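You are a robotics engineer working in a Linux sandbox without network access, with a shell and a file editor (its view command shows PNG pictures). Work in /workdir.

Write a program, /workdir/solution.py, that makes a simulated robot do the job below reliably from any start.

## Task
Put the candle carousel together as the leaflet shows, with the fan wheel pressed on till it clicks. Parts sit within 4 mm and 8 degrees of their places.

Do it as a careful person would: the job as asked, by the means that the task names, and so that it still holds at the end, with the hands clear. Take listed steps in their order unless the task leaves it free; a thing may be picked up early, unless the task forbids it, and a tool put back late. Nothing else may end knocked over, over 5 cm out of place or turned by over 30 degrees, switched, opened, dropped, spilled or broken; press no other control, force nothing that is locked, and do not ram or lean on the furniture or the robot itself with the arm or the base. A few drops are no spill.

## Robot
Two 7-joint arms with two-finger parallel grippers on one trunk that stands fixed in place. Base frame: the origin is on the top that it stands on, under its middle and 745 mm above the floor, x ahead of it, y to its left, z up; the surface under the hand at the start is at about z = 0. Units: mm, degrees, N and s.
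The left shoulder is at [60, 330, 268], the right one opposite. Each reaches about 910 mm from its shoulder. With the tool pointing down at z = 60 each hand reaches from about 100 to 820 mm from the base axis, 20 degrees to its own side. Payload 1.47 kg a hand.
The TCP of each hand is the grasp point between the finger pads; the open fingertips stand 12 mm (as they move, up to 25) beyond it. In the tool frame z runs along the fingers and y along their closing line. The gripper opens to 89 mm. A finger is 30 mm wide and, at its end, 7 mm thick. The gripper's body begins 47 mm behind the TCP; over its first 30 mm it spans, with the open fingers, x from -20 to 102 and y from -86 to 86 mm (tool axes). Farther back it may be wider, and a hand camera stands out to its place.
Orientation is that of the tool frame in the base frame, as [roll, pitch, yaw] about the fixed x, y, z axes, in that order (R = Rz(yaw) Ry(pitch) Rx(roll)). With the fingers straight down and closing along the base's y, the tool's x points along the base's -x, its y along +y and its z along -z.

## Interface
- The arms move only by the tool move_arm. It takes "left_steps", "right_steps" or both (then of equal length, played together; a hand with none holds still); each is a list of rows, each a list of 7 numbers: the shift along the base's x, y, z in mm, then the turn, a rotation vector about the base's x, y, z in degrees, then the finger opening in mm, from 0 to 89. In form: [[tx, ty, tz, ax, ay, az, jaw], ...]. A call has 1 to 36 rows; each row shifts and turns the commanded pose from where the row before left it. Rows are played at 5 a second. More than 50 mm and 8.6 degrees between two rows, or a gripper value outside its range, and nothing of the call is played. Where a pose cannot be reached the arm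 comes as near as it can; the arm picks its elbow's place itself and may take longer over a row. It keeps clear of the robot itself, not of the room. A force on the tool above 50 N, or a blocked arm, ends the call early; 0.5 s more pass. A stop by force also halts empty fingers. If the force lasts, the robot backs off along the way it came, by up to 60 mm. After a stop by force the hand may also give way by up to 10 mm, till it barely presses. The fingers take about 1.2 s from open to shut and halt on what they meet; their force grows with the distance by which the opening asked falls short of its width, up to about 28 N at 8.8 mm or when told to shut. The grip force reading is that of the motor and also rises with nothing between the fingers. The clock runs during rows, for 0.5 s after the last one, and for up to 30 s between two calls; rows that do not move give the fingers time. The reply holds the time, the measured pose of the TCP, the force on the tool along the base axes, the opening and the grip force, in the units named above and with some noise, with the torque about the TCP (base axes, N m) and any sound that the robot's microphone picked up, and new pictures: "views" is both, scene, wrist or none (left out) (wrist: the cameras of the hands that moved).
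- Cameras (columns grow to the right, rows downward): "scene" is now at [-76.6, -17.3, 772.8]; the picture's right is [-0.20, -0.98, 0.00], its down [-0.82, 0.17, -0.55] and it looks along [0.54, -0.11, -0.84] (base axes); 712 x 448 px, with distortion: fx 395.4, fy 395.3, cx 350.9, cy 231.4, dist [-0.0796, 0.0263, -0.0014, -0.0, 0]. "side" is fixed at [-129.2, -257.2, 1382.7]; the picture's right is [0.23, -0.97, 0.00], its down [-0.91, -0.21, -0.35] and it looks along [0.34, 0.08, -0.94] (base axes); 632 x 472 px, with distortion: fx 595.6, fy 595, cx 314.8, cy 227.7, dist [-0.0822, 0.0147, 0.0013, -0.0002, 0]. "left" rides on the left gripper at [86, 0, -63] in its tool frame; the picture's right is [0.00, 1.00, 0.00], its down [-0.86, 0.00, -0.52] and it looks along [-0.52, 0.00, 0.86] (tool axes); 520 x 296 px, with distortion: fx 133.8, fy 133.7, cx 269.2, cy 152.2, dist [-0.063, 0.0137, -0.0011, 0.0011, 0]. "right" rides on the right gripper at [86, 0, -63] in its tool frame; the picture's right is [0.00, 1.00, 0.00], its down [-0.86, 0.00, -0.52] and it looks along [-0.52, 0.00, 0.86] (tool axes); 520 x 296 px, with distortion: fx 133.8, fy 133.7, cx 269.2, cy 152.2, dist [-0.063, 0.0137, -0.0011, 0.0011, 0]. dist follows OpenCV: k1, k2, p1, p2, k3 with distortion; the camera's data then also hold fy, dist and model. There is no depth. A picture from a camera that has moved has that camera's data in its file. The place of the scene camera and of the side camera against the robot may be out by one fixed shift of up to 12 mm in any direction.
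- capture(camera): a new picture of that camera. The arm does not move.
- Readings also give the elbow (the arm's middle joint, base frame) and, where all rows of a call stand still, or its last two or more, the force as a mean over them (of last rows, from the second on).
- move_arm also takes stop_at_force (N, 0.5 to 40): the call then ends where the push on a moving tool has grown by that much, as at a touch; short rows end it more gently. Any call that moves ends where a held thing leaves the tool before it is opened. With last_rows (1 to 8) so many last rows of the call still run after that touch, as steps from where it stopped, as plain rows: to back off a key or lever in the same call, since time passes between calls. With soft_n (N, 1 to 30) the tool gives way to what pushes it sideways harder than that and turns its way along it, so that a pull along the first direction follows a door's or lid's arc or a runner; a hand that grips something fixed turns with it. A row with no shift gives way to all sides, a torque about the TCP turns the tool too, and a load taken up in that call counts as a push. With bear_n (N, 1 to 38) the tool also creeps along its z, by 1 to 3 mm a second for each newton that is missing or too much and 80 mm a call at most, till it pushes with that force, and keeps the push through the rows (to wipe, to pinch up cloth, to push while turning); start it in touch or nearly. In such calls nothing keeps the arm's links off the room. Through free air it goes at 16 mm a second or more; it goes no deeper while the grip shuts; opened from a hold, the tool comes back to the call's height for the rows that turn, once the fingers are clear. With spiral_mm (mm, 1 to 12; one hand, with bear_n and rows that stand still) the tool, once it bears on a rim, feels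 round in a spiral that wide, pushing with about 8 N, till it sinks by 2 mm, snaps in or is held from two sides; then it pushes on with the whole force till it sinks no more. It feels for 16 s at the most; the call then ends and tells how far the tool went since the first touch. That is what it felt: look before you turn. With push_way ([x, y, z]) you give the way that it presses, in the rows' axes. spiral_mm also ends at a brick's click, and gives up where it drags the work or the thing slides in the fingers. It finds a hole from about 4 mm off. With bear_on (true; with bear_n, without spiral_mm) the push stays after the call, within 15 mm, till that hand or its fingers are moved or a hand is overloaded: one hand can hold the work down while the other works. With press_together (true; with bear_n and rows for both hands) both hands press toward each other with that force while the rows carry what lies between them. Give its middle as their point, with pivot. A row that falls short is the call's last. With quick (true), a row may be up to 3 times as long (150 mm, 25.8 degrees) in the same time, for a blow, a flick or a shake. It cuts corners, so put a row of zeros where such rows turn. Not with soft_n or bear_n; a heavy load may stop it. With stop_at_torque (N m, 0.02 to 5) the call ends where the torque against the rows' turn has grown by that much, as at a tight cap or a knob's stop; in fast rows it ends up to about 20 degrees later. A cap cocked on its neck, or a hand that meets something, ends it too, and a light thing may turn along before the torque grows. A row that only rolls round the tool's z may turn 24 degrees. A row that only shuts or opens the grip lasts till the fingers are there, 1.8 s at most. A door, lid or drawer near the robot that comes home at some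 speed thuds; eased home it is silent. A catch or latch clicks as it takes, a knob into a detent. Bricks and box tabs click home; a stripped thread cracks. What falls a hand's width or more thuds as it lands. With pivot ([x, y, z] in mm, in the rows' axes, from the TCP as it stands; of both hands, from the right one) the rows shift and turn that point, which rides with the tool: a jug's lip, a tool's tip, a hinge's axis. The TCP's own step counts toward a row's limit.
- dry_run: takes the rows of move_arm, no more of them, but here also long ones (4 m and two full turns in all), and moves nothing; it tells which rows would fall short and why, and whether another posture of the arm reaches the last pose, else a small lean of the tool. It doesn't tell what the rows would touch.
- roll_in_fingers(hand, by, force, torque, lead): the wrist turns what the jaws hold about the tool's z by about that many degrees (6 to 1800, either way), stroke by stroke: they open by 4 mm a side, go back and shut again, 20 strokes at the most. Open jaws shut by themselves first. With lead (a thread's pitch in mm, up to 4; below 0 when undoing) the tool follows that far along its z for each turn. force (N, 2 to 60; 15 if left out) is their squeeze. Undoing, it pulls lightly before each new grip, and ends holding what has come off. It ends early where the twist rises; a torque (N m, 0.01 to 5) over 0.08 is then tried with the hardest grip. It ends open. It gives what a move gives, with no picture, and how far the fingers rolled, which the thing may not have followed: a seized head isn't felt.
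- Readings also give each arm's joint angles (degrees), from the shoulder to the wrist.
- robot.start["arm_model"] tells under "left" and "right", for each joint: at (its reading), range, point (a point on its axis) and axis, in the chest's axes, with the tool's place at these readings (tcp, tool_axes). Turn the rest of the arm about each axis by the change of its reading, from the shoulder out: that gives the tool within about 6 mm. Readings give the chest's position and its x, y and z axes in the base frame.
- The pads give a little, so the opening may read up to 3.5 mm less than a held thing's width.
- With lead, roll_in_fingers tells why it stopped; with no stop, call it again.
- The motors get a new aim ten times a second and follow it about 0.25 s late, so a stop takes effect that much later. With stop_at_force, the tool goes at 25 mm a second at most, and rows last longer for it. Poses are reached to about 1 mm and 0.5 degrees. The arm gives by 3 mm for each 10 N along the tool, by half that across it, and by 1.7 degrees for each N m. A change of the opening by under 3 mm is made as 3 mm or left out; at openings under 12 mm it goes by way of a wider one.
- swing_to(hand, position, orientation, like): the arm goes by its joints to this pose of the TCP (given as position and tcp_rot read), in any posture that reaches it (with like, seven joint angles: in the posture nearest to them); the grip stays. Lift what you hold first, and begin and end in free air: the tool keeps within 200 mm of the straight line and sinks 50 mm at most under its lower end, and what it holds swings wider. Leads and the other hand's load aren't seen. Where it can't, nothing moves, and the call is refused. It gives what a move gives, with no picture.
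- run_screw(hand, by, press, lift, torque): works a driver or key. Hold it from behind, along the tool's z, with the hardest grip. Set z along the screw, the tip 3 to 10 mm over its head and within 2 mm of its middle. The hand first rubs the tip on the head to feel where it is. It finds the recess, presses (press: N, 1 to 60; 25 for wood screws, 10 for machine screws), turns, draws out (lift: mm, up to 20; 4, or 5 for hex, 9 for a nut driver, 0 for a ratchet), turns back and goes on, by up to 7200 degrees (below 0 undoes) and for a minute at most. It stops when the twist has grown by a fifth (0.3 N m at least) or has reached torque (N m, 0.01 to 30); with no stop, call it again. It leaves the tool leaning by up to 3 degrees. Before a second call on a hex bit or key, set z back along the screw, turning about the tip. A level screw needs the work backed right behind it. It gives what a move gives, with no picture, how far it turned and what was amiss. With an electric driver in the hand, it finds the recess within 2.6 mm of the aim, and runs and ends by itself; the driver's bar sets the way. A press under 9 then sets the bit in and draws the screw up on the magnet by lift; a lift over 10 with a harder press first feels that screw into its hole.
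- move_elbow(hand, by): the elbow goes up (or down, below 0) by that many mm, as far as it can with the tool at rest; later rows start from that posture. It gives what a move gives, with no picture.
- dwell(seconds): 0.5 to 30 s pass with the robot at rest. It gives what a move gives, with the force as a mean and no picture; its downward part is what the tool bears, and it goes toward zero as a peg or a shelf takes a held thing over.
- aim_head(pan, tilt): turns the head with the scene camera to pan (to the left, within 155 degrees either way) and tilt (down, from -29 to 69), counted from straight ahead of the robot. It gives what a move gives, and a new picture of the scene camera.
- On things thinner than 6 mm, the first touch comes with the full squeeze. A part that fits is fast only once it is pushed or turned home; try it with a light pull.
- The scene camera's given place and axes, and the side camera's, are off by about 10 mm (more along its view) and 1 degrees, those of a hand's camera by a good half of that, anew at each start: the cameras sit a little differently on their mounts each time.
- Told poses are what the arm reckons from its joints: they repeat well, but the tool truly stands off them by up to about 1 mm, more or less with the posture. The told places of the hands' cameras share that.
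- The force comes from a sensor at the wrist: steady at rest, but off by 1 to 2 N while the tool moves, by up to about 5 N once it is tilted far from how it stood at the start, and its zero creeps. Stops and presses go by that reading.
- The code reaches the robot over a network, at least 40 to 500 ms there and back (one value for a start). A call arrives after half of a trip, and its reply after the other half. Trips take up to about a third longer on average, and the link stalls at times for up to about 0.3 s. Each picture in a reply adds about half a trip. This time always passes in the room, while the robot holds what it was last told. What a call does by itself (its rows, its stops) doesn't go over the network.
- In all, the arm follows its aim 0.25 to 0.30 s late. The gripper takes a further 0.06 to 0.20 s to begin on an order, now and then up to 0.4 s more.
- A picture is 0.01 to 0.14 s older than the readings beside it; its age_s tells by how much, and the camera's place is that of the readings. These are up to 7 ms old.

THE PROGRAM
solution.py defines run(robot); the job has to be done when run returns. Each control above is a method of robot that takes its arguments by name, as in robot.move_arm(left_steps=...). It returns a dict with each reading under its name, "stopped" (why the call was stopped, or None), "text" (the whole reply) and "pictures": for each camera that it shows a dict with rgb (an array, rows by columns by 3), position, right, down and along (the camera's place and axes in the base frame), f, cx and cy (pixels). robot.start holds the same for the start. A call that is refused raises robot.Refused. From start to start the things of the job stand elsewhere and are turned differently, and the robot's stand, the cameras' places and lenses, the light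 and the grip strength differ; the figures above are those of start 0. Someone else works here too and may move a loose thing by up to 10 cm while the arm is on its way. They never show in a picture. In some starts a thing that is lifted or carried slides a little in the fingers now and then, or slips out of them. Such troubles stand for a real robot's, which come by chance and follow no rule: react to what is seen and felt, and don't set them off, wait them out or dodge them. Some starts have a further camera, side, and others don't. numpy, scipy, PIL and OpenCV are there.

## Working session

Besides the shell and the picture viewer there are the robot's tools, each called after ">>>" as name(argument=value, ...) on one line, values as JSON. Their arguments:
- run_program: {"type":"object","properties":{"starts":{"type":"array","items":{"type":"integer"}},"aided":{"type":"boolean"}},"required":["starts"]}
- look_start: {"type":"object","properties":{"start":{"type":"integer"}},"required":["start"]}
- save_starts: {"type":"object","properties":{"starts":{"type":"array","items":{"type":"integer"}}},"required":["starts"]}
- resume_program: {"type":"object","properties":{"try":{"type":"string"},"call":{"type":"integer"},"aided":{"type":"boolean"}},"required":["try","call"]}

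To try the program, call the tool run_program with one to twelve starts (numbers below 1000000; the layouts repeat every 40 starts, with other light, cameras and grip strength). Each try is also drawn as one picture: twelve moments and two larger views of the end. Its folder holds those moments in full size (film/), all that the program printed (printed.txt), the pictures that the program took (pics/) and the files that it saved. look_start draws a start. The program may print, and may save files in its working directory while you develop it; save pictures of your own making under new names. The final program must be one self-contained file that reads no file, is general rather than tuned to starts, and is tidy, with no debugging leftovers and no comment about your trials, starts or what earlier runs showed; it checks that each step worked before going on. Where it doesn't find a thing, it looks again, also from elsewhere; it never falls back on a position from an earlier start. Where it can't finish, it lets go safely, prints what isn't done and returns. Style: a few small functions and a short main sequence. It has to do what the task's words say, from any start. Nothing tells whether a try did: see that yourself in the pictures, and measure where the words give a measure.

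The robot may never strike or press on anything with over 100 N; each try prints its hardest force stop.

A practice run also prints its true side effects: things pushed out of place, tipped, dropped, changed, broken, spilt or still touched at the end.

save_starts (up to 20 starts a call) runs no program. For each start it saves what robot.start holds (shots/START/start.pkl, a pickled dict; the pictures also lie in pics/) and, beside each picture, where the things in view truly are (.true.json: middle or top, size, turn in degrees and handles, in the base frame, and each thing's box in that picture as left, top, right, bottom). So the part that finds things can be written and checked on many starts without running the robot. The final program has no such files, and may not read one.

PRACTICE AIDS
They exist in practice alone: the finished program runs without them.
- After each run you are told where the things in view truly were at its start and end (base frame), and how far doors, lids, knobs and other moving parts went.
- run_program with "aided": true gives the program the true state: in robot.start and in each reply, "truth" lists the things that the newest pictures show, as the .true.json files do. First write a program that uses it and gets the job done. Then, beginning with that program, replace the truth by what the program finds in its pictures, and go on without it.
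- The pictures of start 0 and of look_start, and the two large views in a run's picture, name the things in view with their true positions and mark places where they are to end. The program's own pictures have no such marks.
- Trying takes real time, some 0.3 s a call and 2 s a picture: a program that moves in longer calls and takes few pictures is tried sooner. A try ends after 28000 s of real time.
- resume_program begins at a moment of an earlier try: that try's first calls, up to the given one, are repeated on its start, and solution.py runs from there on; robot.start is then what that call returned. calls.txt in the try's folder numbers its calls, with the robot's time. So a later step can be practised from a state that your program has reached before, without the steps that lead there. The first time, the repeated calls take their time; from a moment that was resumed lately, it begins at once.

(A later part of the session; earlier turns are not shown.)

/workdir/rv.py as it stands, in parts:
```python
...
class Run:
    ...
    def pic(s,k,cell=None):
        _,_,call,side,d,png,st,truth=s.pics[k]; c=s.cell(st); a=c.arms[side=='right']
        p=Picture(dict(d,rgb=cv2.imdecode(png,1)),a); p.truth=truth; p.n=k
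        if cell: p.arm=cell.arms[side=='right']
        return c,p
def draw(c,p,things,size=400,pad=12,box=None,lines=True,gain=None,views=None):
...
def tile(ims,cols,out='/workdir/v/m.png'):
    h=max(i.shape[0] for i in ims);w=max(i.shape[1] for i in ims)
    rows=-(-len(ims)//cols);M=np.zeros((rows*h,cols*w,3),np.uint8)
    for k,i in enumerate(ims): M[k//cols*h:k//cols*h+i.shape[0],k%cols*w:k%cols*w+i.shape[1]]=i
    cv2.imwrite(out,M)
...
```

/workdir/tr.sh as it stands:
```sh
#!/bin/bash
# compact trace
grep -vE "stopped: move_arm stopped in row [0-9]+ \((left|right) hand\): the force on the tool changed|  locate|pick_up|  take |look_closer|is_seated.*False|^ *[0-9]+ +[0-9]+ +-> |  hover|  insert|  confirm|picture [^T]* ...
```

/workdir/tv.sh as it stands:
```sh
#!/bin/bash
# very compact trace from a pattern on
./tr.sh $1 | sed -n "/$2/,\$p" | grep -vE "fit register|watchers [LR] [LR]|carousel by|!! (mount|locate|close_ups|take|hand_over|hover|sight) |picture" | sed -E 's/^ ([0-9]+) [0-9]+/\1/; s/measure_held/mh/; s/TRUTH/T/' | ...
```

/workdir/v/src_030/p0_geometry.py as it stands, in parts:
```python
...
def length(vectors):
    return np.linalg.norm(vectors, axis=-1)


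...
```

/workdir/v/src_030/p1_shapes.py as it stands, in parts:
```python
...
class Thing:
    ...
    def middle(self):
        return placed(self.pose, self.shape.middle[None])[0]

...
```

>>> run_program(starts=[73,74,75,76,77,78,79,80,81,82,83], aided=true)

```text
start 73: the program ran to its end; ended at 2164 s after 938 calls; force stops 0; side effects: none; picture: runs/031_start73/film.png
truly, at the start (base frame, mm): carousel base middle [334.0, -113.0, 9.0], turned -93.0 degrees; red turntable middle [420.0, 80.0, 87.0], turned -90.0 degrees; wooden fir middle [150.0, -89.0, 31.0], turned 24.0 degrees; wooden snowman middle [491.0, 255.0, 28.0], turned -91.0 degrees; wooden bell middle [239.0, 292.0, 25.0], turned 123.0 degrees; turned post middle [450.0, 175.0, 71.0], turned -90.0 degrees; red candle middle [318.0, 55.0, 41.0], turned -90.0 degrees; turned post middle [420.0, 230.0, 71.0], turned -90.0 degrees; red candle middle [318.0, 115.0, 41.0], turned -90.0 degrees; turned post middle [385.0, 175.0, 71.0], turned -90.0 degrees; red candle middle [318.0, 175.0, 41.0], turned -90.0 degrees; green crown piece middle [261.0, -301.0, 31.0], turned -29.0 degrees; fan vane middle [284.0, -563.0, 9.0], turned -33.0 degrees; fan vane middle [253.0, -414.0, 19.0], turned 10.0 degrees; fan vane middle [582.0, -479.0, 9.0], turned -26.0 degrees; fan vane middle [462.0, -148.0, 11.0], turned 79.0 degrees
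truly, at the end (base frame, mm): carousel base middle [334.0, -113.0, 9.0], turned -93.0 degrees; red turntable middle [334.0, -113.0, 84.0], turned -90.0 degrees; wooden fir middle [349.0, -140.0, 56.0], turned 9.0 degrees; wooden snowman middle [349.0, -87.0, 53.0], turned -80.0 degrees; wooden bell middle [303.0, -113.0, 49.0], turned -38.0 degrees; turned post middle [398.0, -117.0, 68.0], turned -88.0 degrees; red candle middle [371.0, -187.0, 41.0], turned -96.0 degrees; turned post middle [298.0, -167.0, 68.0], turned 156.0 degrees; red candle middle [251.0, -108.0, 41.0], turned 146.0 degrees; turned post middle [305.0, -56.0, 68.0], turned 22.0 degrees; red candle middle [379.0, -43.0, 41.0], turned 9.0 degrees; green crown piece middle [327.0, -100.0, 123.0], turned 27.0 degrees; fan vane middle [337.0, -45.0, 181.0], turned 88.0 degrees; fan vane middle [472.0, -190.0, 11.0], turned 110.0 degrees; fan vane middle [277.0, -77.0, 181.0], turned 148.0 degrees; fan vane middle [470.0, -86.0, 11.0], turned 61.0 degrees
Trouble: there is no room to grip the vane
Trouble: no free way for the left hand
Trouble: there is no room to grip the vane
Trouble: there is no room to grip the vane
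Trouble: there is no room to grip the vane
Trouble: there is no room to grip the vane
Trouble: there is no room to grip the vane
Trouble: there is no room to grip the vane
Trouble: there is no room to grip the vane
Trouble: there is no room to grip the vane
Trouble: there is no room to grip the vane
Trouble: there is no room to grip the vane
Trouble: there is no room to grip the vane
Trouble: there is no room to grip the vane
Trouble: the vane slipped out
Trouble: there is no room to grip the vane
Trouble: there is no room to grip the vane
Trouble: there is no room to grip the vane
Trouble: there is no room to grip the vane
Trouble: there is no room to grip the vane
Trouble: the vane slipped out
Trouble: there is no room to grip the vane
Trouble: there is no room to grip the vane
Not done: vane, finial
calls 938 pics 208 real 1809 cpu 343 built 17

start 74: the program ran to its end; ended at 1724 s after 818 calls; force stops 0; side effects: none; picture: runs/031_start74/film.png
truly, at the start (base frame, mm): carousel base middle [331.0, -54.0, 9.0], turned -92.0 degrees; red turntable middle [420.0, 130.0, 87.0], turned -90.0 degrees; wooden fir middle [522.0, 220.0, 31.0], turned 0.0 degrees; wooden snowman middle [204.0, 145.0, 28.0], turned -118.0 degrees; wooden bell middle [332.0, 370.0, 25.0], turned -51.0 degrees; turned post middle [450.0, 225.0, 71.0], turned -90.0 degrees; red candle middle [318.0, 105.0, 41.0], turned -90.0 degrees; turned post middle [420.0, 280.0, 71.0], turned -90.0 degrees; red candle middle [318.0, 165.0, 41.0], turned -90.0 degrees; turned post middle [385.0, 225.0, 71.0], turned -90.0 degrees; red candle middle [318.0, 225.0, 41.0], turned -90.0 degrees; green crown piece middle [257.0, -242.0, 31.0], turned -29.0 degrees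; fan vane middle [181.0, -487.0, 11.0], turned 102.0 degrees; fan vane middle [258.0, -391.0, 29.0], turned 91.0 degrees; fan vane middle [345.0, -528.0, 9.0], turned -114.0 degrees; fan vane middle [345.0, -389.0, 29.0], turned 91.0 degrees
truly, at the end (base frame, mm): carousel base middle [331.0, -54.0, 9.0], turned -92.0 degrees; red turntable middle [332.0, -55.0, 84.0], turned -91.0 degrees; wooden fir middle [347.0, -81.0, 56.0], turned -115.0 degrees; wooden snowman middle [347.0, -28.0, 53.0], turned 60.0 degrees; wooden bell middle [301.0, -54.0, 49.0], turned -61.0 degrees; turned post middle [396.0, -57.0, 68.0], turned -92.0 degrees; red candle middle [375.0, 16.0, 41.0], turned -94.0 degrees; turned post middle [298.0, -109.0, 68.0], turned 148.0 degrees; red candle middle [248.0, -51.0, 41.0], turned 157.0 degrees; turned post middle [302.0, 2.0, 68.0], turned -35.0 degrees; red candle middle [371.0, -128.0, 41.0], turned -157.0 degrees; green crown piece middle [346.0, -55.0, 123.0], turned -92.0 degrees; fan vane middle [390.0, -90.0, 181.0], turned -31.0 degrees; fan vane middle [274.0, -19.0, 181.0], turned 148.0 degrees; fan vane middle [333.0, 13.0, 181.0], turned 89.0 degrees; fan vane middle [330.0, -123.0, 181.0], turned -92.0 degrees
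The carousel is complete.
calls 818 pics 171 real 1415 cpu 147 built 19

start 75: the program ran to its end; ended at 1790 s after 908 calls; force stops 0; side effects: none; picture: runs/031_start75/film.png
truly, at the start (base frame, mm): carousel base middle [388.0, -70.0, 9.0], turned -91.0 degrees; red turntable middle [468.0, 128.0, 87.0], turned -91.0 degrees; wooden fir middle [226.0, 242.0, 31.0], turned -54.0 degrees; wooden snowman middle [372.0, 375.0, 11.0], turned -174.0 degrees; wooden bell middle [543.0, 315.0, 25.0], turned -122.0 degrees; turned post middle [500.0, 223.0, 71.0], turned -91.0 degrees; red candle middle [366.0, 105.0, 41.0], turned -91.0 degrees; turned post middle [470.0, 278.0, 71.0], turned -91.0 degrees; red candle middle [367.0, 165.0, 41.0], turned -91.0 degrees; turned post middle [435.0, 224.0, 71.0], turned -91.0 degrees; red candle middle [368.0, 225.0, 41.0], turned -91.0 degrees; green crown piece middle [347.0, -253.0, 31.0], turned -30.0 degrees; fan vane middle [205.0, -368.0, 9.0], turned -98.0 degrees; fan vane middle [344.0, -402.0, 29.0], turned 90.0 degrees; fan vane middle [383.0, -501.0, 9.0], turned -179.0 degrees; fan vane middle [592.0, -376.0, 9.0], turned 52.0 degrees
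truly, at the end (base frame, mm): carousel base middle [388.0, -70.0, 9.0], turned -91.0 degrees; red turntable middle [389.0, -70.0, 84.0], turned -88.0 degrees; wooden fir middle [405.0, -96.0, 56.0], turned -75.0 degrees; wooden snowman middle [403.0, -43.0, 53.0], turned 17.0 degrees; wooden bell middle [357.0, -71.0, 49.0], turned 32.0 degrees; turned post middle [452.0, -70.0, 68.0], turned -97.0 degrees; red candle middle [429.0, -142.0, 41.0], turned -139.0 degrees; turned post middle [356.0, -125.0, 68.0], turned 168.0 degrees; red candle middle [431.0, 2.0, 41.0], turned -88.0 degrees; turned post middle [357.0, -14.0, 68.0], turned -14.0 degrees; red candle middle [305.0, -69.0, 41.0], turned 140.0 degrees; green crown piece middle [382.0, -58.0, 123.0], turned 29.0 degrees; fan vane middle [331.0, -35.0, 181.0], turned 149.0 degrees; fan vane middle [388.0, -138.0, 181.0], turned -90.0 degrees; fan vane middle [448.0, -104.0, 181.0], turned -30.0 degrees; fan vane middle [448.0, -37.0, 181.0], turned 29.0 degrees
Trouble: the finial is not where it was
Trouble: the other hand cannot take the finial
The carousel is complete.
calls 908 pics 182 real 1600 cpu 230 built 19

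start 76: the program ran to its end; ended at 1742 s after 800 calls; force stops 0; side effects: none; picture: runs/031_start76/film.png
truly, at the start (base frame, mm): carousel base middle [367.0, -66.0, 9.0], turned -92.0 degrees; red turntable middle [176.0, 111.0, 80.0], turned 69.0 degrees; wooden fir middle [512.0, 11.0, 31.0], turned -77.0 degrees; wooden snowman middle [503.0, 347.0, 28.0], turned 107.0 degrees; wooden bell middle [349.0, 327.0, 25.0], turned -125.0 degrees; turned post middle [481.0, 235.0, 71.0], turned -88.0 degrees; red candle middle [354.0, 109.0, 41.0], turned -88.0 degrees; turned post middle [448.0, 288.0, 71.0], turned -88.0 degrees; red candle middle [351.0, 169.0, 41.0], turned -88.0 degrees; turned post middle [416.0, 232.0, 71.0], turned -88.0 degrees; red candle middle [349.0, 229.0, 41.0], turned -88.0 degrees; green crown piece middle [347.0, -253.0, 31.0], turned -30.0 degrees; fan vane middle [300.0, -402.0, 29.0], turned 90.0 degrees; fan vane middle [344.0, -402.0, 29.0], turned 90.0 degrees; fan vane middle [335.0, -524.0, 9.0], turned -143.0 degrees; fan vane middle [616.0, -380.0, 9.0], turned -47.0 degrees
truly, at the end (base frame, mm): carousel base middle [368.0, -66.0, 9.0], turned -92.0 degrees; red turntable middle [368.0, -65.0, 84.0], turned 27.0 degrees; wooden fir middle [382.0, -93.0, 56.0], turned -13.0 degrees; wooden snowman middle [384.0, -39.0, 53.0], turned 117.0 degrees; wooden bell middle [337.0, -64.0, 49.0], turned -17.0 degrees; turned post middle [333.0, -120.0, 68.0], turned -146.0 degrees; red candle middle [284.0, -62.0, 41.0], turned 149.0 degrees; turned post middle [338.0, -9.0, 68.0], turned -18.0 degrees; red candle middle [412.0, 5.0, 41.0], turned -94.0 degrees; turned post middle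 [432.0, -68.0, 68.0], turned -144.0 degrees; red candle middle [406.0, -139.0, 41.0], turned -111.0 degrees; green crown piece middle [362.0, -53.0, 123.0], turned 28.0 degrees; fan vane middle [366.0, -133.0, 181.0], turned -91.0 degrees; fan vane middle [308.0, -98.0, 181.0], turned -152.0 degrees; fan vane middle [425.0, -101.0, 181.0], turned -32.0 degrees; fan vane middle [370.0, 2.0, 181.0], turned 89.0 degrees
The carousel is complete.
calls 800 pics 166 real 1455 cpu 157 built 19

start 77: the program ran to its end; ended at 1839 s after 941 calls; force stops 0; side effects: none; picture: runs/031_start77/film.png
truly, at the start (base frame, mm): carousel base middle [314.0, -67.0, 9.0], turned -90.0 degrees; red turntable middle [326.0, 400.0, 80.0], turned 10.0 degrees; wooden fir middle [553.0, 254.0, 31.0], turned 160.0 degrees; wooden snowman middle [206.0, 121.0, 28.0], turned -172.0 degrees; wooden bell middle [487.0, 357.0, 25.0], turned -20.0 degrees; turned post middle [500.0, 225.0, 71.0], turned -90.0 degrees; red candle middle [368.0, 105.0, 41.0], turned -90.0 degrees; turned post middle [470.0, 280.0, 71.0], turned -90.0 degrees; red candle middle [368.0, 165.0, 41.0], turned -90.0 degrees; turned post middle [435.0, 225.0, 71.0], turned -90.0 degrees; red candle middle [368.0, 225.0, 41.0], turned -90.0 degrees; green crown piece middle [347.0, -253.0, 31.0], turned -30.0 degrees; fan vane middle [257.0, -501.0, 9.0], turned 153.0 degrees; fan vane middle [344.0, -402.0, 29.0], turned 90.0 degrees; fan vane middle [388.0, -402.0, 29.0], turned 90.0 degrees; fan vane middle [192.0, -398.0, 9.0], turned 138.0 degrees
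truly, at the end (base frame, mm): carousel base middle [314.0, -67.0, 9.0], turned -90.0 degrees; red turntable middle [315.0, -67.0, 84.0], turned -90.0 degrees; wooden fir middle [330.0, -94.0, 56.0], turned 125.0 degrees; wooden snowman middle [330.0, -41.0, 53.0], turned -176.0 degrees; wooden bell middle [284.0, -67.0, 49.0], turned 152.0 degrees; turned post middle [282.0, -122.0, 68.0], turned -140.0 degrees; red candle middle [357.0, 4.0, 41.0], turned -90.0 degrees; turned post middle [283.0, -12.0, 68.0], turned -39.0 degrees; red candle middle [356.0, -139.0, 41.0], turned -114.0 degrees; turned post middle [378.0, -67.0, 68.0], turned -154.0 degrees; red candle middle [231.0, -67.0, 41.0], turned 134.0 degrees; green crown piece middle [329.0, -67.0, 123.0], turned -90.0 degrees; fan vane middle [374.0, -34.0, 181.0], turned 29.0 degrees; fan vane middle [255.0, -100.0, 181.0], turned -151.0 degrees; fan vane middle [314.0, -135.0, 181.0], turned -91.0 degrees; fan vane middle [373.0, -101.0, 181.0], turned -30.0 degrees
Trouble: the bell is not where it was
Trouble: the left hand was held up: stopped (right hand): the held thing left the tool; the commanded pose is now the measured one
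Trouble: the vane slipped out
Trouble: the other hand cannot take the vane
The carousel is complete.
calls 941 pics 189 real 1571 cpu 187 built 19

start 78: the program ran to its end; ended at 1743 s after 883 calls; force stops 0; side effects: none; picture: runs/031_start78/film.png
truly, at the start (base frame, mm): carousel base middle [363.0, -58.0, 9.0], turned -84.0 degrees; red turntable middle [470.0, 130.0, 87.0], turned -90.0 degrees; wooden fir middle [278.0, 329.0, 31.0], turned 92.0 degrees; wooden snowman middle [252.0, 106.0, 28.0], turned -159.0 degrees; wooden bell middle [201.0, 52.0, 25.0], turned -152.0 degrees; turned post middle [500.0, 225.0, 71.0], turned -90.0 degrees; red candle middle [368.0, 105.0, 41.0], turned -90.0 degrees; turned post middle [470.0, 280.0, 71.0], turned -90.0 degrees; red candle middle [368.0, 165.0, 41.0], turned -90.0 degrees; turned post middle [435.0, 225.0, 71.0], turned -90.0 degrees; red candle middle [368.0, 225.0, 41.0], turned -90.0 degrees; green crown piece middle [347.0, -253.0, 31.0], turned -30.0 degrees; fan vane middle [300.0, -402.0, 29.0], turned 90.0 degrees; fan vane middle [457.0, -388.0, 17.0], turned -16.0 degrees; fan vane middle [193.0, -451.0, 9.0], turned -129.0 degrees; fan vane middle [368.0, -524.0, 9.0], turned -140.0 degrees
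truly, at the end (base frame, mm): carousel base middle [363.0, -58.0, 9.0], turned -84.0 degrees; red turntable middle [363.0, -58.0, 84.0], turned -82.0 degrees; wooden fir middle [383.0, -82.0, 56.0], turned -8.0 degrees; wooden snowman middle [374.0, -30.0, 53.0], turned 114.0 degrees; wooden bell middle [332.0, -63.0, 49.0], turned 113.0 degrees; turned post middle [427.0, -52.0, 68.0], turned -76.0 degrees; red candle middle [397.0, 18.0, 41.0], turned -83.0 degrees; turned post middle [326.0, -6.0, 68.0], turned 20.0 degrees; red candle middle [280.0, -67.0, 41.0], turned 159.0 degrees; turned post middle [337.0, -117.0, 68.0], turned 153.0 degrees; red candle middle [412.0, -125.0, 41.0], turned -137.0 degrees; green crown piece middle [355.0, -46.0, 123.0], turned 36.0 degrees; fan vane middle [309.0, -98.0, 181.0], turned -144.0 degrees; fan vane middle [371.0, -125.0, 181.0], turned -84.0 degrees; fan vane middle [356.0, 9.0, 181.0], turned 96.0 degrees; fan vane middle [301.0, -31.0, 181.0], turned 156.0 degrees
Trouble: the other hand cannot take the vane
Trouble: the other hand cannot take the vane
The carousel is complete.
calls 883 pics 172 real 1522 cpu 178 built 19

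start 79: the program ran to its end; ended at 1760 s after 858 calls; force stops 0; side effects: none; picture: runs/031_start79/film.png
truly, at the start (base frame, mm): carousel base middle [346.0, -61.0, 9.0], turned -96.0 degrees; red turntable middle [470.0, 130.0, 87.0], turned -90.0 degrees; wooden fir middle [248.0, 323.0, 31.0], turned 102.0 degrees; wooden snowman middle [443.0, 370.0, 28.0], turned 33.0 degrees; wooden bell middle [298.0, 358.0, 25.0], turned -177.0 degrees; turned post middle [500.0, 225.0, 71.0], turned -90.0 degrees; red candle middle [368.0, 105.0, 41.0], turned -90.0 degrees; turned post middle [470.0, 280.0, 71.0], turned -90.0 degrees; red candle middle [368.0, 165.0, 41.0], turned -90.0 degrees; turned post middle [435.0, 225.0, 71.0], turned -90.0 degrees; red candle middle [368.0, 225.0, 41.0], turned -90.0 degrees; green crown piece middle [347.0, -253.0, 31.0], turned -30.0 degrees; fan vane middle [213.0, -399.0, 9.0], turned -108.0 degrees; fan vane middle [344.0, -402.0, 29.0], turned 90.0 degrees; fan vane middle [396.0, -506.0, 9.0], turned -177.0 degrees; fan vane middle [432.0, -402.0, 29.0], turned 90.0 degrees
truly, at the end (base frame, mm): carousel base middle [346.0, -60.0, 9.0], turned -96.0 degrees; red turntable middle [346.0, -60.0, 84.0], turned -97.0 degrees; wooden fir middle [358.0, -89.0, 56.0], turned 38.0 degrees; wooden snowman middle [365.0, -36.0, 53.0], turned 54.0 degrees; wooden bell middle [315.0, -57.0, 49.0], turned 9.0 degrees; turned post middle [409.0, -67.0, 68.0], turned -96.0 degrees; red candle middle [263.0, -52.0, 41.0], turned 145.0 degrees; turned post middle [308.0, -112.0, 68.0], turned 140.0 degrees; red candle middle [395.0, 7.0, 41.0], turned -89.0 degrees; turned post middle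 [320.0, -2.0, 68.0], turned -17.0 degrees; red candle middle [380.0, -136.0, 41.0], turned -106.0 degrees; green crown piece middle [359.0, -61.0, 123.0], turned -96.0 degrees; fan vane middle [401.0, -100.0, 181.0], turned -36.0 degrees; fan vane middle [284.0, -87.0, 181.0], turned -156.0 degrees; fan vane middle [353.0, 7.0, 181.0], turned 84.0 degrees; fan vane middle [291.0, -20.0, 181.0], turned 144.0 degrees
Trouble: the vane slipped out
Trouble: there is no room to look at the vane
Trouble: there is no room to look at the vane
Trouble: the vane is not where it was
Trouble: the vane slipped out
The carousel is complete.
calls 858 pics 170 real 1465 cpu 161 built 19

start 80: the program ran to its end; ended at 1659 s after 841 calls; force stops 0; side effects: none; picture: runs/031_start80/film.png
truly, at the start (base frame, mm): carousel base middle [324.0, -53.0, 9.0], turned -88.0 degrees; red turntable middle [470.0, 130.0, 87.0], turned -90.0 degrees; wooden fir middle [259.0, 93.0, 31.0], turned -85.0 degrees; wooden snowman middle [365.0, 319.0, 28.0], turned -110.0 degrees; wooden bell middle [254.0, 138.0, 25.0], turned -90.0 degrees; turned post middle [500.0, 225.0, 71.0], turned -90.0 degrees; red candle middle [368.0, 105.0, 41.0], turned -90.0 degrees; turned post middle [470.0, 280.0, 71.0], turned -90.0 degrees; red candle middle [368.0, 165.0, 41.0], turned -90.0 degrees; turned post middle [435.0, 225.0, 71.0], turned -90.0 degrees; red candle middle [368.0, 225.0, 41.0], turned -90.0 degrees; green crown piece middle [340.0, -242.0, 31.0], turned -29.0 degrees; fan vane middle [397.0, -528.0, 9.0], turned -81.0 degrees; fan vane middle [340.0, -391.0, 29.0], turned 91.0 degrees; fan vane middle [384.0, -390.0, 29.0], turned 91.0 degrees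; fan vane middle [608.0, -436.0, 9.0], turned -36.0 degrees
truly, at the end (base frame, mm): carousel base middle [324.0, -53.0, 9.0], turned -88.0 degrees; red turntable middle [324.0, -54.0, 84.0], turned -90.0 degrees; wooden fir middle [339.0, -80.0, 56.0], turned 2.0 degrees; wooden snowman middle [340.0, -27.0, 53.0], turned -145.0 degrees; wooden bell middle [293.0, -54.0, 49.0], turned 147.0 degrees; turned post middle [388.0, -51.0, 68.0], turned -87.0 degrees; red candle middle [367.0, -124.0, 41.0], turned -105.0 degrees; turned post middle [294.0, -110.0, 68.0], turned 158.0 degrees; red candle middle [363.0, 20.0, 41.0], turned -85.0 degrees; turned post middle [290.0, 1.0, 68.0], turned -29.0 degrees; red candle middle [240.0, -56.0, 41.0], turned 137.0 degrees; green crown piece middle [317.0, -41.0, 123.0], turned 32.0 degrees; fan vane middle [321.0, 14.0, 181.0], turned 92.0 degrees; fan vane middle [264.0, -22.0, 181.0], turned 152.0 degrees; fan vane middle [267.0, -89.0, 181.0], turned -148.0 degrees; fan vane middle [381.0, -18.0, 181.0], turned 32.0 degrees
Trouble: the other hand cannot take the vane
Trouble: the vane is not where it was
The carousel is complete.
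calls 841 pics 171 real 1493 cpu 157 built 19

start 81: the program ran to its end; ended at 1681 s after 893 calls; force stops 0; side effects: none; picture: runs/031_start81/film.png
truly, at the start (base frame, mm): carousel base middle [270.0, -97.0, 9.0], turned -88.0 degrees; red turntable middle [558.0, 190.0, 80.0], turned -94.0 degrees; wooden fir middle [156.0, 83.0, 10.0], turned 99.0 degrees; wooden snowman middle [463.0, -26.0, 28.0], turned -64.0 degrees; wooden bell middle [302.0, 292.0, 25.0], turned -58.0 degrees; turned post middle [450.0, 175.0, 71.0], turned -90.0 degrees; red candle middle [318.0, 55.0, 41.0], turned -90.0 degrees; turned post middle [420.0, 230.0, 71.0], turned -90.0 degrees; red candle middle [318.0, 115.0, 41.0], turned -90.0 degrees; turned post middle [385.0, 175.0, 71.0], turned -90.0 degrees; red candle middle [318.0, 175.0, 41.0], turned -90.0 degrees; green crown piece middle [297.0, -303.0, 31.0], turned -30.0 degrees; fan vane middle [175.0, -493.0, 9.0], turned -85.0 degrees; fan vane middle [294.0, -452.0, 29.0], turned 90.0 degrees; fan vane middle [338.0, -452.0, 29.0], turned 90.0 degrees; fan vane middle [583.0, -485.0, 9.0], turned 6.0 degrees
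truly, at the end (base frame, mm): carousel base middle [270.0, -97.0, 9.0], turned -88.0 degrees; red turntable middle [270.0, -96.0, 84.0], turned 150.0 degrees; wooden fir middle [285.0, -123.0, 56.0], turned -107.0 degrees; wooden snowman middle [286.0, -70.0, 53.0], turned -120.0 degrees; wooden bell middle [239.0, -96.0, 49.0], turned 126.0 degrees; turned post middle [334.0, -94.0, 68.0], turned -84.0 degrees; red candle middle [314.0, -167.0, 41.0], turned -103.0 degrees; turned post middle [240.0, -153.0, 68.0], turned 177.0 degrees; red candle middle [309.0, -23.0, 41.0], turned -93.0 degrees; turned post middle [235.0, -43.0, 68.0], turned 128.0 degrees; red candle middle [186.0, -100.0, 41.0], turned 132.0 degrees; green crown piece middle [263.0, -85.0, 123.0], turned 32.0 degrees; fan vane middle [330.0, -129.0, 181.0], turned -29.0 degrees; fan vane middle [272.0, -164.0, 181.0], turned -89.0 degrees; fan vane middle [212.0, -132.0, 181.0], turned -148.0 degrees; fan vane middle [211.0, -64.0, 181.0], turned 151.0 degrees
The carousel is complete.
calls 893 pics 170 real 1533 cpu 176 built 19

start 82: the program ran to its end; ended at 1602 s after 815 calls; force stops 0; side effects: none; picture: runs/031_start82/film.png
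truly, at the start (base frame, mm): carousel base middle [326.0, -56.0, 9.0], turned -95.0 degrees; red turntable middle [392.0, 127.0, 87.0], turned -92.0 degrees; wooden fir middle [278.0, 379.0, 11.0], turned 31.0 degrees; wooden snowman middle [494.0, -10.0, 28.0], turned -105.0 degrees; wooden bell middle [467.0, 347.0, 25.0], turned 13.0 degrees; turned post middle [425.0, 221.0, 71.0], turned -92.0 degrees; red candle middle [289.0, 105.0, 41.0], turned -92.0 degrees; turned post middle [396.0, 277.0, 71.0], turned -92.0 degrees; red candle middle [291.0, 165.0, 41.0], turned -92.0 degrees; turned post middle [360.0, 223.0, 71.0], turned -92.0 degrees; red candle middle [293.0, 225.0, 41.0], turned -92.0 degrees; green crown piece middle [347.0, -253.0, 31.0], turned -30.0 degrees; fan vane middle [221.0, -434.0, 11.0], turned -78.0 degrees; fan vane middle [322.0, -525.0, 9.0], turned -133.0 degrees; fan vane middle [441.0, -521.0, 9.0], turned -24.0 degrees; fan vane middle [432.0, -402.0, 29.0], turned 90.0 degrees
truly, at the end (base frame, mm): carousel base middle [326.0, -56.0, 9.0], turned -95.0 degrees; red turntable middle [326.0, -56.0, 84.0], turned -94.0 degrees; wooden fir middle [340.0, -83.0, 56.0], turned 54.0 degrees; wooden snowman middle [344.0, -30.0, 53.0], turned -159.0 degrees; wooden bell middle [296.0, -54.0, 49.0], turned -153.0 degrees; turned post middle [390.0, -61.0, 68.0], turned -91.0 degrees; red candle middle [374.0, 12.0, 41.0], turned -91.0 degrees; turned post middle [290.0, -108.0, 68.0], turned 146.0 degrees; red candle middle [244.0, -48.0, 41.0], turned 159.0 degrees; turned post middle [300.0, 3.0, 68.0], turned -31.0 degrees; red candle middle [361.0, -131.0, 41.0], turned -169.0 degrees; green crown piece middle [321.0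, -43.0, 123.0], turned 25.0 degrees; fan vane middle [271.0, -17.0, 181.0], turned 145.0 degrees; fan vane middle [333.0, 12.0, 181.0], turned 85.0 degrees; fan vane middle [388.0, -27.0, 181.0], turned 25.0 degrees; fan vane middle [320.0, -123.0, 181.0], turned -95.0 degrees
The carousel is complete.
calls 815 pics 164 real 1445 cpu 161 built 19

start 83: the program ran to its end; ended at 1833 s after 807 calls; force stops 0; side effects: none; picture: runs/031_start83/film.png
truly, at the start (base frame, mm): carousel base middle [325.0, -46.0, 9.0], turned -88.0 degrees; red turntable middle [470.0, 130.0, 87.0], turned -90.0 degrees; wooden fir middle [240.0, 108.0, 31.0], turned 169.0 degrees; wooden snowman middle [459.0, 357.0, 28.0], turned -36.0 degrees; wooden bell middle [301.0, 324.0, 25.0], turned 162.0 degrees; turned post middle [500.0, 225.0, 71.0], turned -90.0 degrees; red candle middle [368.0, 105.0, 41.0], turned -90.0 degrees; turned post middle [470.0, 280.0, 71.0], turned -90.0 degrees; red candle middle [368.0, 165.0, 41.0], turned -90.0 degrees; turned post middle [435.0, 225.0, 71.0], turned -90.0 degrees; red candle middle [368.0, 225.0, 41.0], turned -90.0 degrees; green crown piece middle [330.0, -238.0, 31.0], turned -31.0 degrees; fan vane middle [225.0, -376.0, 10.0], turned -174.0 degrees; fan vane middle [354.0, -504.0, 9.0], turned 5.0 degrees; fan vane middle [368.0, -387.0, 29.0], turned 89.0 degrees; fan vane middle [412.0, -388.0, 29.0], turned 89.0 degrees
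truly, at the end (base frame, mm): carousel base middle [325.0, -47.0, 9.0], turned -88.0 degrees; red turntable middle [326.0, -47.0, 84.0], turned 150.0 degrees; wooden fir middle [341.0, -73.0, 56.0], turned 127.0 degrees; wooden snowman middle [341.0, -20.0, 53.0], turned -15.0 degrees; wooden bell middle [295.0, -47.0, 49.0], turned -84.0 degrees; turned post middle [295.0, -103.0, 68.0], turned -139.0 degrees; red candle middle [369.0, -118.0, 41.0], turned -110.0 degrees; turned post middle [292.0, 8.0, 68.0], turned -38.0 degrees; red candle middle [365.0, 27.0, 41.0], turned -96.0 degrees; turned post middle [390.0, -45.0, 68.0], turned -152.0 degrees; red candle middle [242.0, -48.0, 41.0], turned 145.0 degrees; green crown piece middle [340.0, -46.0, 123.0], turned -89.0 degrees; fan vane middle [385.0, -79.0, 181.0], turned -29.0 degrees; fan vane middle [324.0, 22.0, 181.0], turned 92.0 degrees; fan vane middle [327.0, -114.0, 181.0], turned -89.0 degrees; fan vane middle [268.0, -82.0, 181.0], turned -148.0 degrees
Trouble: the left hand was held up: stopped in row 1 (left hand): the arm was blocked; the commanded pose is now the measured one
Trouble: there is no room to grip the vane
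Trouble: there is no room to grip the vane
Trouble: there is no room to grip the vane
The carousel is complete.
calls 807 pics 168 real 1565 cpu 159 built 19
```

```bash
cd /workdir && export OMP_NUM_THREADS=1; ./tv.sh 031_start73 "mount vane" | cut -c1-200 | head -150
```

```text
512 mount vane
517 seen vane[391.7 -496.7 17.1 0. 0. 90.5] s0.95
517 plan -> cost 5.6 w10 tip[22. 0. 12.5] z[0. 0. -1.] lean 0 R
521 fit take [0.1 0.5 0. 0. 0. 0.1] 0.75
524 hold R w10.0 [-0.5 0.1 0. 0. 0. 0.1] 
533 hold R w10.0 [-0. 0.4 0.2 0.1 0.5 0.1] 
mh-> 0.42 539 seen vane[315.7 -121.6 169. 0. 0. -152.4] s0.58
539 SEATED
539 mount vane
550 seen vane[205.8 -424.5 0.6 -9.1 0.2 10. ] s0.89
550 plan -> cost 8.8 w10 tip[11.9 0. 17.4] z[-0.3 0. 0.9] lean 20 R
555 fit take [0.2 0.1 0. 0. 0. 0.2] 0.69
558 hold R w10.0 [-0.2 0.5 0. -11.4 0. -3.9] T [2.4 0.1 -7.2] tilt 176/3
566 hold R w10.0 [-0.1 0. 0.7 0.1 0.1 0. ] T [2.9 0.3 -6.7] tilt 178/0
mh-> 0.86 572 seen vane[352.2 -123.8 167.8 0. 0. -32.7] s0.60
572 SEATED
572 mount vane
581 seen vane[534. -468.5 2.6 -74.3 -5.1 -25.4] s0.89
581 plan -> cost 5.8 w2 tip[85. -2.6 14.5] z[0. 0.9 0.5] lean 34 R
586 fit take [0.1 0.3 0. 0.1 0.1 0.9] 0.55
589 hold R w1.5 [0. 0.5 0.4 12.2 0.5 0.7] T [-0. 0.6 0.5] tilt 83/86
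590 hand_over R vane
598 hold R w1.5 [-0.2 0.7 0.1 0.2 0.5 0.1] T [-0.3 0.3 0.3] tilt 63/65
mh-> 598 fit take [-0.2 0.3 0.2 -3.1 0.3 -1.8] 0.38
601 hold L w10.5 [0.4 0.3 0.6 3.5 0. 0.2] T [-0.7 0.3 0.2] tilt 64/68
613 hold L w10.0 [-1.7 0. 0.7 0. 0. 0. ] T [1.2 0.1 0.8] tilt 1/0
mh-> 0.31 619 seen vane[315. -100.6 167.6 0. 0. 147.5] s0.57
619 SEATED
619 mount vane
629 seen vane[449.1 -194.1 23. 167.7 0.1 78.8] s0.70
629 !! plan_pick there is no room to grip the vane
629 shove vane[449.1 -194.1 23. 167.7 0.1 78.8] s0.70
636 mount vane
637 heard: thud, thud
644 seen vane[237.3 -546.9 2.7 -75.7 -4.6 -32.6] s0.85
644 plan -> cost 7.8 w2 tip[85. -2.6 14.5] z[0. 0.9 0.5] lean 21 R
648 fit take [-1.4 1.4 0. 0. 0. 0.3] 0.58
651 hold R w1.5 [-1.9 0.9 -1.2 -24.1 0.1 0.1] T [2.4 -1.7 -2.4] tilt 96/100
652 hand_over R vane
660 hold R w1.5 [1.6 -2.3 -1.6 0. 0.5 0.1] T [1.6 0.8 0.7] tilt 56/59
mh-> 660 fit take [0.8 0. 0.6 0.8 0.2 0.4] 0.32
663 hold L w10.5 [-0.6 0.7 0.3 0.9 0.4 0.4] T [-0.9 0.5 1.3] tilt 56/59
674 hold L w10.0 [-0.7 0.6 0.8 0. 0. 0.1] T [-0.1 0.3 1.1] tilt 2/0
mh-> 1.22 680 seen vane[334.4 -92.7 168.9 0. 0. 87.2] s0.65
680 SEATED
680 mount vane
690 seen vane[477.3 -497.7 6.4 -97.8 -6.5 -115.9] s0.64
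690 plan -> cost 7.2 w2 tip[84. -2.4 14.6] z[0.3 0.8 0.5] lean 28 R
695 fit take [0.8 -1. 0. 0. 0.1 -1. ] 0.60
698 hold R w1.5 [-0.6 1.4 0.1 11.6 0.3 -3.2] 
699 hand_over R vane
706 SHORT L [-4.2 47.7 0. 0.2 0.1 0.2] [64.9 17.4 2.5 90.6 -9.2 26.4 -44.6]
706 !! travel no free way for the left hand
706 mount vane
706 hand_over R vane
716 hold R w1.5 [-0.1 0.3 -4.7 0.2 0.2 0.3] 
mh-> 716 fit take [-0.9 0.3 0.2 1.1 0.8 1.4] 0.37
719 hold L w10.0 [0.5 0.9 0. 0.8 0.8 -1.6] 
730 hold L w10.0 [-1.1 1.2 0.7 0. 0.2 0.1] 
mh-> 0.68 736 seen vane[351.1 -104.2 169.7 0. 0. 27.1] s0.60
736 SEATED
736 mount vane
745 seen vane[441.9 -117.7 23.4 171.3 2.3 64.6] s0.57
745 !! plan_pick there is no room to grip the vane
745 shove vane[441.9 -117.7 23.4 171.3 2.3 64.6] s0.57
745 mount vane
752 seen vane[442.7 -121.5 16.8 169.6 -3.1 65.5] s0.57
752 !! plan_pick there is no room to grip the vane
752 shove vane[442.7 -121.5 16.8 169.6 -3.1 65.5] s0.57
752 mount vane
759 seen vane[441.4 -119.7 23.6 173.5 0.7 63.8] s0.65
759 !! plan_pick there is no room to grip the vane
759 shove vane[441.4 -119.7 23.6 173.5 0.7 63.8] s0.65
759 mount vane
767 seen vane[440.7 -119.8 21. 172.9 0.7 63.5] s0.61
767 !! plan_pick there is no room to grip the vane
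767 shove vane[440.7 -119.8 21. 172.9 0.7 63.5] s0.61
767 mount vane
776 seen vane[441.5 -120.4 21.6 171.5 0.4 64.4] s0.70
776 !! plan_pick there is no room to grip the vane
776 shove vane[441.5 -120.4 21.6 171.5 0.4 64.4] s0.70
776 mount vane
786 seen vane[440.6 -120.2 21.8 171.3 0.2 64. ] s0.67
786 !! plan_pick there is no room to grip the vane
786 shove vane[440.6 -120.2 21.8 171.3 0.2 64. ] s0.67
786 mount vane
795 seen vane[440.8 -119.6 23.1 173.6 0.8 63.4] s0.62
795 !! plan_pick there is no room to grip the vane
795 shove vane[440.8 -119.6 23.1 173.6 0.8 63.4] s0.62
795 mount vane
803 seen vane[440.8 -119.6 21.7 171.8 0.9 63.8] s0.66
803 !! plan_pick there is no room to grip the vane
803 shove vane[440.8 -119.6 21.7 171.8 0.9 63.8] s0.66
803 mount vane
811 seen vane[440.8 -119.9 22.2 170.7 0.1 64.2] s0.69
811 !! plan_pick there is no room to grip the vane
811 shove vane[440.8 -119.9 22.2 170.7 0.1 64.2] s0.69
811 mount vane
818 seen vane[441.4 -119.2 24.1 173.2 0.9 63.9] s0.65
818 !! plan_pick there is no room to grip the vane
818 shove vane[441.4 -119.2 24.1 173.2 0.9 63.9] s0.65
818 mount vane
826 seen vane[440.8 -119.7 22.7 172.1 0. 63.9] s0.67
826 !! plan_pick there is no room to grip the vane
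826 shove vane[440.8 -119.7 22.7 172.1 0. 63.9] s0.67
826 mount vane
835 seen vane[440.8 -120. 22.8 171.1 0. 64.3] s0.68
835 !! plan_pick there is no room to grip the vane
835 shove vane[440.8 -120. 22.8 171.1 0. 64.3] s0.68
835 mount vane
844 seen vane[443.2 -120. -7.3 0. 0. 63.7] s0.65
844 plan -> cost 10.5 w2 tip[76.6 5.4 19.1] z[-0.3 0.8 0.5] lean 41 R
852 fit take [-1.1 0.1 0. 0. 0. 2. ] 0.42
855 hold R w0.0 [-1. -1.5 -1.2 22.1 1.5 -9.5] T [-2.5 6.1 -1. ] tilt 158/24
856 mount vane
866 seen vane[447.6 -127.3 -2. -5.9 4.6 65.4] s0.69
866 !! plan_pick there is no room to grip the vane
866 shove vane[447.6 -127.3 -2. -5.9 4.6 65.4] s0.69
866 mount vane
874 seen vane[445. -124. 22.4 170.3 0.5 66. ] s0.63
874 !! plan_pick there is no room to grip the vane
874 shove vane[445. -124. 22.4 170.3 0.5 66. ] s0.63
874 mount vane
883 seen vane[445.4 -125. 22.9 172.7 0.4 66. ] s0.65
883 !! plan_pick there is no room to grip the vane
883 shove vane[445.4 -125. 22.9 172.7 0.4 66. ] s0.65
883 mount vane
892 seen vane[445.6 -123.9 23.9 172.6 0.8 65.8] s0.65
892 !! plan_pick there is no room to grip the vane
892 shove vane[445.6 -123.9 23.9 172.6 0.8 65.8] s0.65
892 mount vane
900 seen vane[445.9 -124.4 22.7 170.6 0.3 66.5] s0.65
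900 !! plan_pick there is no room to grip the vane
900 shove vane[445.9 -124.4 22.7 170.6 0.3 66.5] s0.65
900 mount vane
908 seen vane[445.5 -123.9 23.4 173.8 0.2 65.5] s0.63
908 plan -> cost 16.8 w2 tip[78. -8.7 11. ] z[-0.3 0.8 0.5] lean 46 L
913 fit take [-0.2 -1.3 0. 0. 0. 0.9] 0.43
916 hold L w0.0 [-0.8 1.1 1.5 22.3 0.8 -8.8] T [-1.7 7.2 3.4] tilt 167/162
917 stopped: move_arm stopped in row 5 (left hand): the held thing left the tool; the commanded pose is now the measured one
917 mount vane
926 seen vane[446.7 -131.4 -2.5 -6.5 4.9 60. ] s0.62
926 !! plan_pick there is no room to grip the vane
926 shove vane[446.7 -131.4 -2.5 -6.5 4.9 60. ] s0.62
926 mount vane
935 seen vane[445.4 -127.6 23.4 171.7 0.7 61.2] s0.61
935 !! plan_pick there is no room to grip the vane
935 shove vane[445.4 -127.6 23.4 171.7 0.7 61.2] s0.61
```

View /workdir/runs/031_start73/film.png

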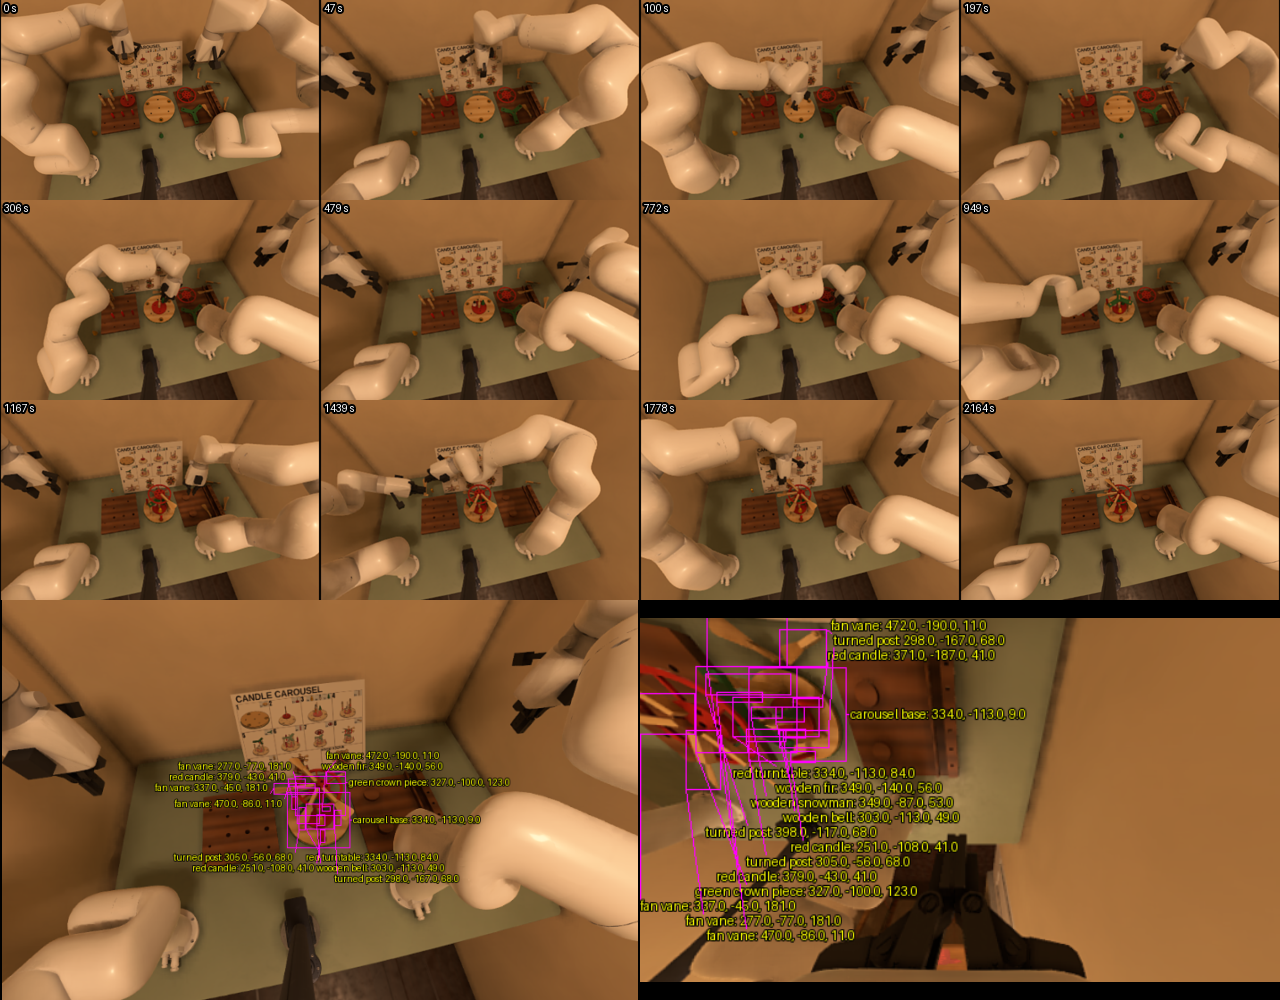

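```bash
cd /workdir && export OMP_NUM_THREADS=1; awk '$1>=539 && $1<=573' runs/031_start73/trace.txt | cut -c1-190; awk '$1>=629 && $1<=640' runs/031_start73/trace.txt | cut -c1-190; cat a7.py
```

```text
 539  993     picture 128 L [233.4  -6.6 354.4 180.   44.8 107. ] 
 539  994     carousel by wheel [-0.2  0.3 -0.1]
 539  994     levelled vane[ 315.4 -121.2  168.9   -1.7   -0.1 -152.3] s0.58 -> vane[ 315.7 -121.6  169.    -0.    -0.  -152.4] s0.58
 539  994     is_seated vane[ 315.7 -121.6  169.    -0.    -0.  -152.4] s0.58 -> True
 539  994 mount vane
 539  994   locate vane
 539  994     look_closer vane[ 204.8 -421.8    2.9    0.1    1.7    9.3] s0.78
 546 1000       picture 129 R [ 258.9 -426.7  122.4 -179.9   30.   -59.3] 
 550 1004       picture 130 R [ 263.8 -399.7  123.5 -179.9   30.1   40.7] 
 550 1005       levelled vane[ 205.8 -424.5   -0.6   -9.1   -0.2   10. ] s0.89 -> vane[ 205.8 -424.5   -0.6   -9.1   -0.2   10. ] s0.89
 550 1005      -> vane[ 205.8 -424.5   -0.6   -9.1   -0.2   10. ] s0.89
 550 1005    -> vane[ 205.8 -424.5   -0.6   -9.1   -0.2   10. ] s0.89
 550 1005   is_seated vane[ 205.8 -424.5   -0.6   -9.1   -0.2   10. ] s0.89 -> False
 550 1005   pick_up vane[ 205.8 -424.5   -0.6   -9.1   -0.2   10. ] s0.89 vane
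 550 1009     plan_pick vane[ 205.8 -424.5   -0.6   -9.1   -0.2   10. ] s0.89 vane -> cost 8.8 w10 tip[11.9  0.  17.4] z[-0.3  0.  -0.9] lean 20 R
 550 1009     take R vane[ 205.8 -424.5   -0.6   -9.1   -0.2   10. ] s0.89 cost 8.8 w10 tip[11.9  0.  17.4] z[-0.3  0.  -0.9] lean 20
 555 1015       picture 131 R [ 248.4 -419.1  102.9  177.   -19.8 -168.9] 
 555 1015       fit take [ 0.2 -0.1  0.   0.  -0.  -0.2] 0.69
 558 1019       hold R w10.0 [ -0.2   0.5  -0.  -11.4   0.   -3.9] TRUTH [ 2.4 -0.1 -7.2] tilt 176/3
 559 1021   hover R vane
 564 1030     watchers R [ 367.5 -133.9  208.4  180.   -20.1  147.3] -> R L
 565 1031     picture 132 R [ 367.6 -133.8  236.4  179.9  -19.9  147.2] TRUTH [ 2.7  0.3 -7.3] tilt 178/0
 566 1032     picture 133 L [ 448.8  -17.7  355.2 -179.8   45.1   67.9] TRUTH [ 2.7  0.3 -7.3] tilt 178/0
 566 1034     carousel by wheel [ 0.4 -0.1 -0.1]
 566 1034     fit register [-0.1 -0.1  0.   0.  -0.  -0. ] 0.75
 566 1034     fit register [-0.1  0.4 -0.  -0.   0.   0. ] 0.58
 566 1035     hold R w10.0 [-0.1  0.  -0.7 -0.1 -0.1  0. ] TRUTH [ 2.9  0.3 -6.7] tilt 178/0
 566 1035     measure_held R -> 
 566 1035    -> [ 350.7 -123.6  168.     0.     0.   -32.6] R L
 566 1035   insert R L vane [ 350.7 -123.6  168.     0.     0.   -32.6]
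 568 1040     lower R [ 350.7 -123.6  168.     0.     0.   -32.6] -> 0.86
 570 1042   confirm R L vane vane[ 351.7 -123.4  168.9    0.1   -0.3  -32.8] s0.89
 571 1043     picture 134 R [ 386.3 -146.3  272.   180.   -20.3  147.2] 
 572 1045     picture 135 L [ 448.7  -17.6  355.2 -179.8   45.1   67.9] 
 572 1045     carousel by wheel [ 0.  -0.2  0.1]
 572 1045     levelled vane[ 351.6 -125.8  169.9   -6.6    2.   -32.3] s0.60 -> vane[ 352.2 -123.8  167.8   -0.     0.   -32.7] s0.60
 572 1045     is_seated vane[ 352.2 -123.8  167.8   -0.     0.   -32.7] s0.60 -> True
 572 1045 mount vane
 572 1045   locate vane
 572 1045     look_closer vane[ 534.5 -468.4    4.8  -77.1   -3.5  -25.8] s0.78
 629 1146       picture 146 R [ 483.  -205.3  159.  -179.8   30.1  -72.7] 
 629 1146       levelled vane[ 449.1 -194.1   23.   167.7    0.1   78.8] s0.70 -> vane[ 449.1 -194.1   23.   167.7    0.1   78.8] s0.70
 629 1146      -> vane[ 449.1 -194.1   23.   167.7    0.1   78.8] s0.70
 629 1146    -> vane[ 449.1 -194.1   23.   167.7    0.1   78.8] s0.70
 629 1146   is_seated vane[ 449.1 -194.1   23.   167.7    0.1   78.8] s0.70 -> False
 629 1146   pick_up vane[ 449.1 -194.1   23.   167.7    0.1   78.8] s0.70 vane
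 629 1152     !! plan_pick there is no room to grip the vane
 629 1152     shove vane[ 449.1 -194.1   23.   167.7    0.1   78.8] s0.70
 636 1168     !! pick_up there is no room to grip the vane
 636 1168   !! mount there is no room to grip the vane
 636 1168 mount vane
 636 1168   locate vane
 636 1168     look_closer vane[ 237.4 -546.5    5.   -78.5   -4.1  -32.8] s0.67
 637 1170       heard: thud, thud
 640 1173       picture 147 R [ 307.7 -558.4  122.4  180.    30.    -0.1] 
from rv import *
import sys
r=Run(sys.argv[1]); ks=[int(k) for k in sys.argv[2].split(',')]
ims=[]
for k in ks:
    c,p=r.pic(k); im=p.rgb[::-1,::-1,::-1].astype(float); im=(255*(im/np.percentile(im,99.5)).clip(0,1)**.8).astype(np.uint8).copy(); cv2.putText(im,str(k),(3,14),0,.5,(255,255,255)); ims.append(im)
tile(ims,3)
```

```bash
cd /workdir && export OMP_NUM_THREADS=1; cat > a23.py <<'E'
from rv import *
import sys
r=Run(sys.argv[1]); ks=[int(k) for k in sys.argv[2].split(',')]; at=np.array([float(x) for x in sys.argv[3].split(',')])
ims=[[],[]]
for k in ks:
    c,p=r.pic(k); th=[a.held for a in c.arms if a.held] or [min([t for t in c.loose+c.built if t.kind=='vane'],key=lambda t:min(length(t.middle()-a) for a in at.reshape(-1,3)))]
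    ims[0].append(draw(c,p,th,size=300,pad=12)); ims[1].append(draw(c,p,th,size=300,pad=12,lines=False))
n=len(ks); h=(n+1)//2
tile(ims[0][:4]+ims[1][:4]+ims[0][4:]+[np.zeros((5,5,3),np.uint8)]*(8-n)+ims[1][4:],4)
E
python a23.py 031_start73 129,130,131,132,133,134,135 253,-414,19,390,-150,181
```

```text
(no output)
```

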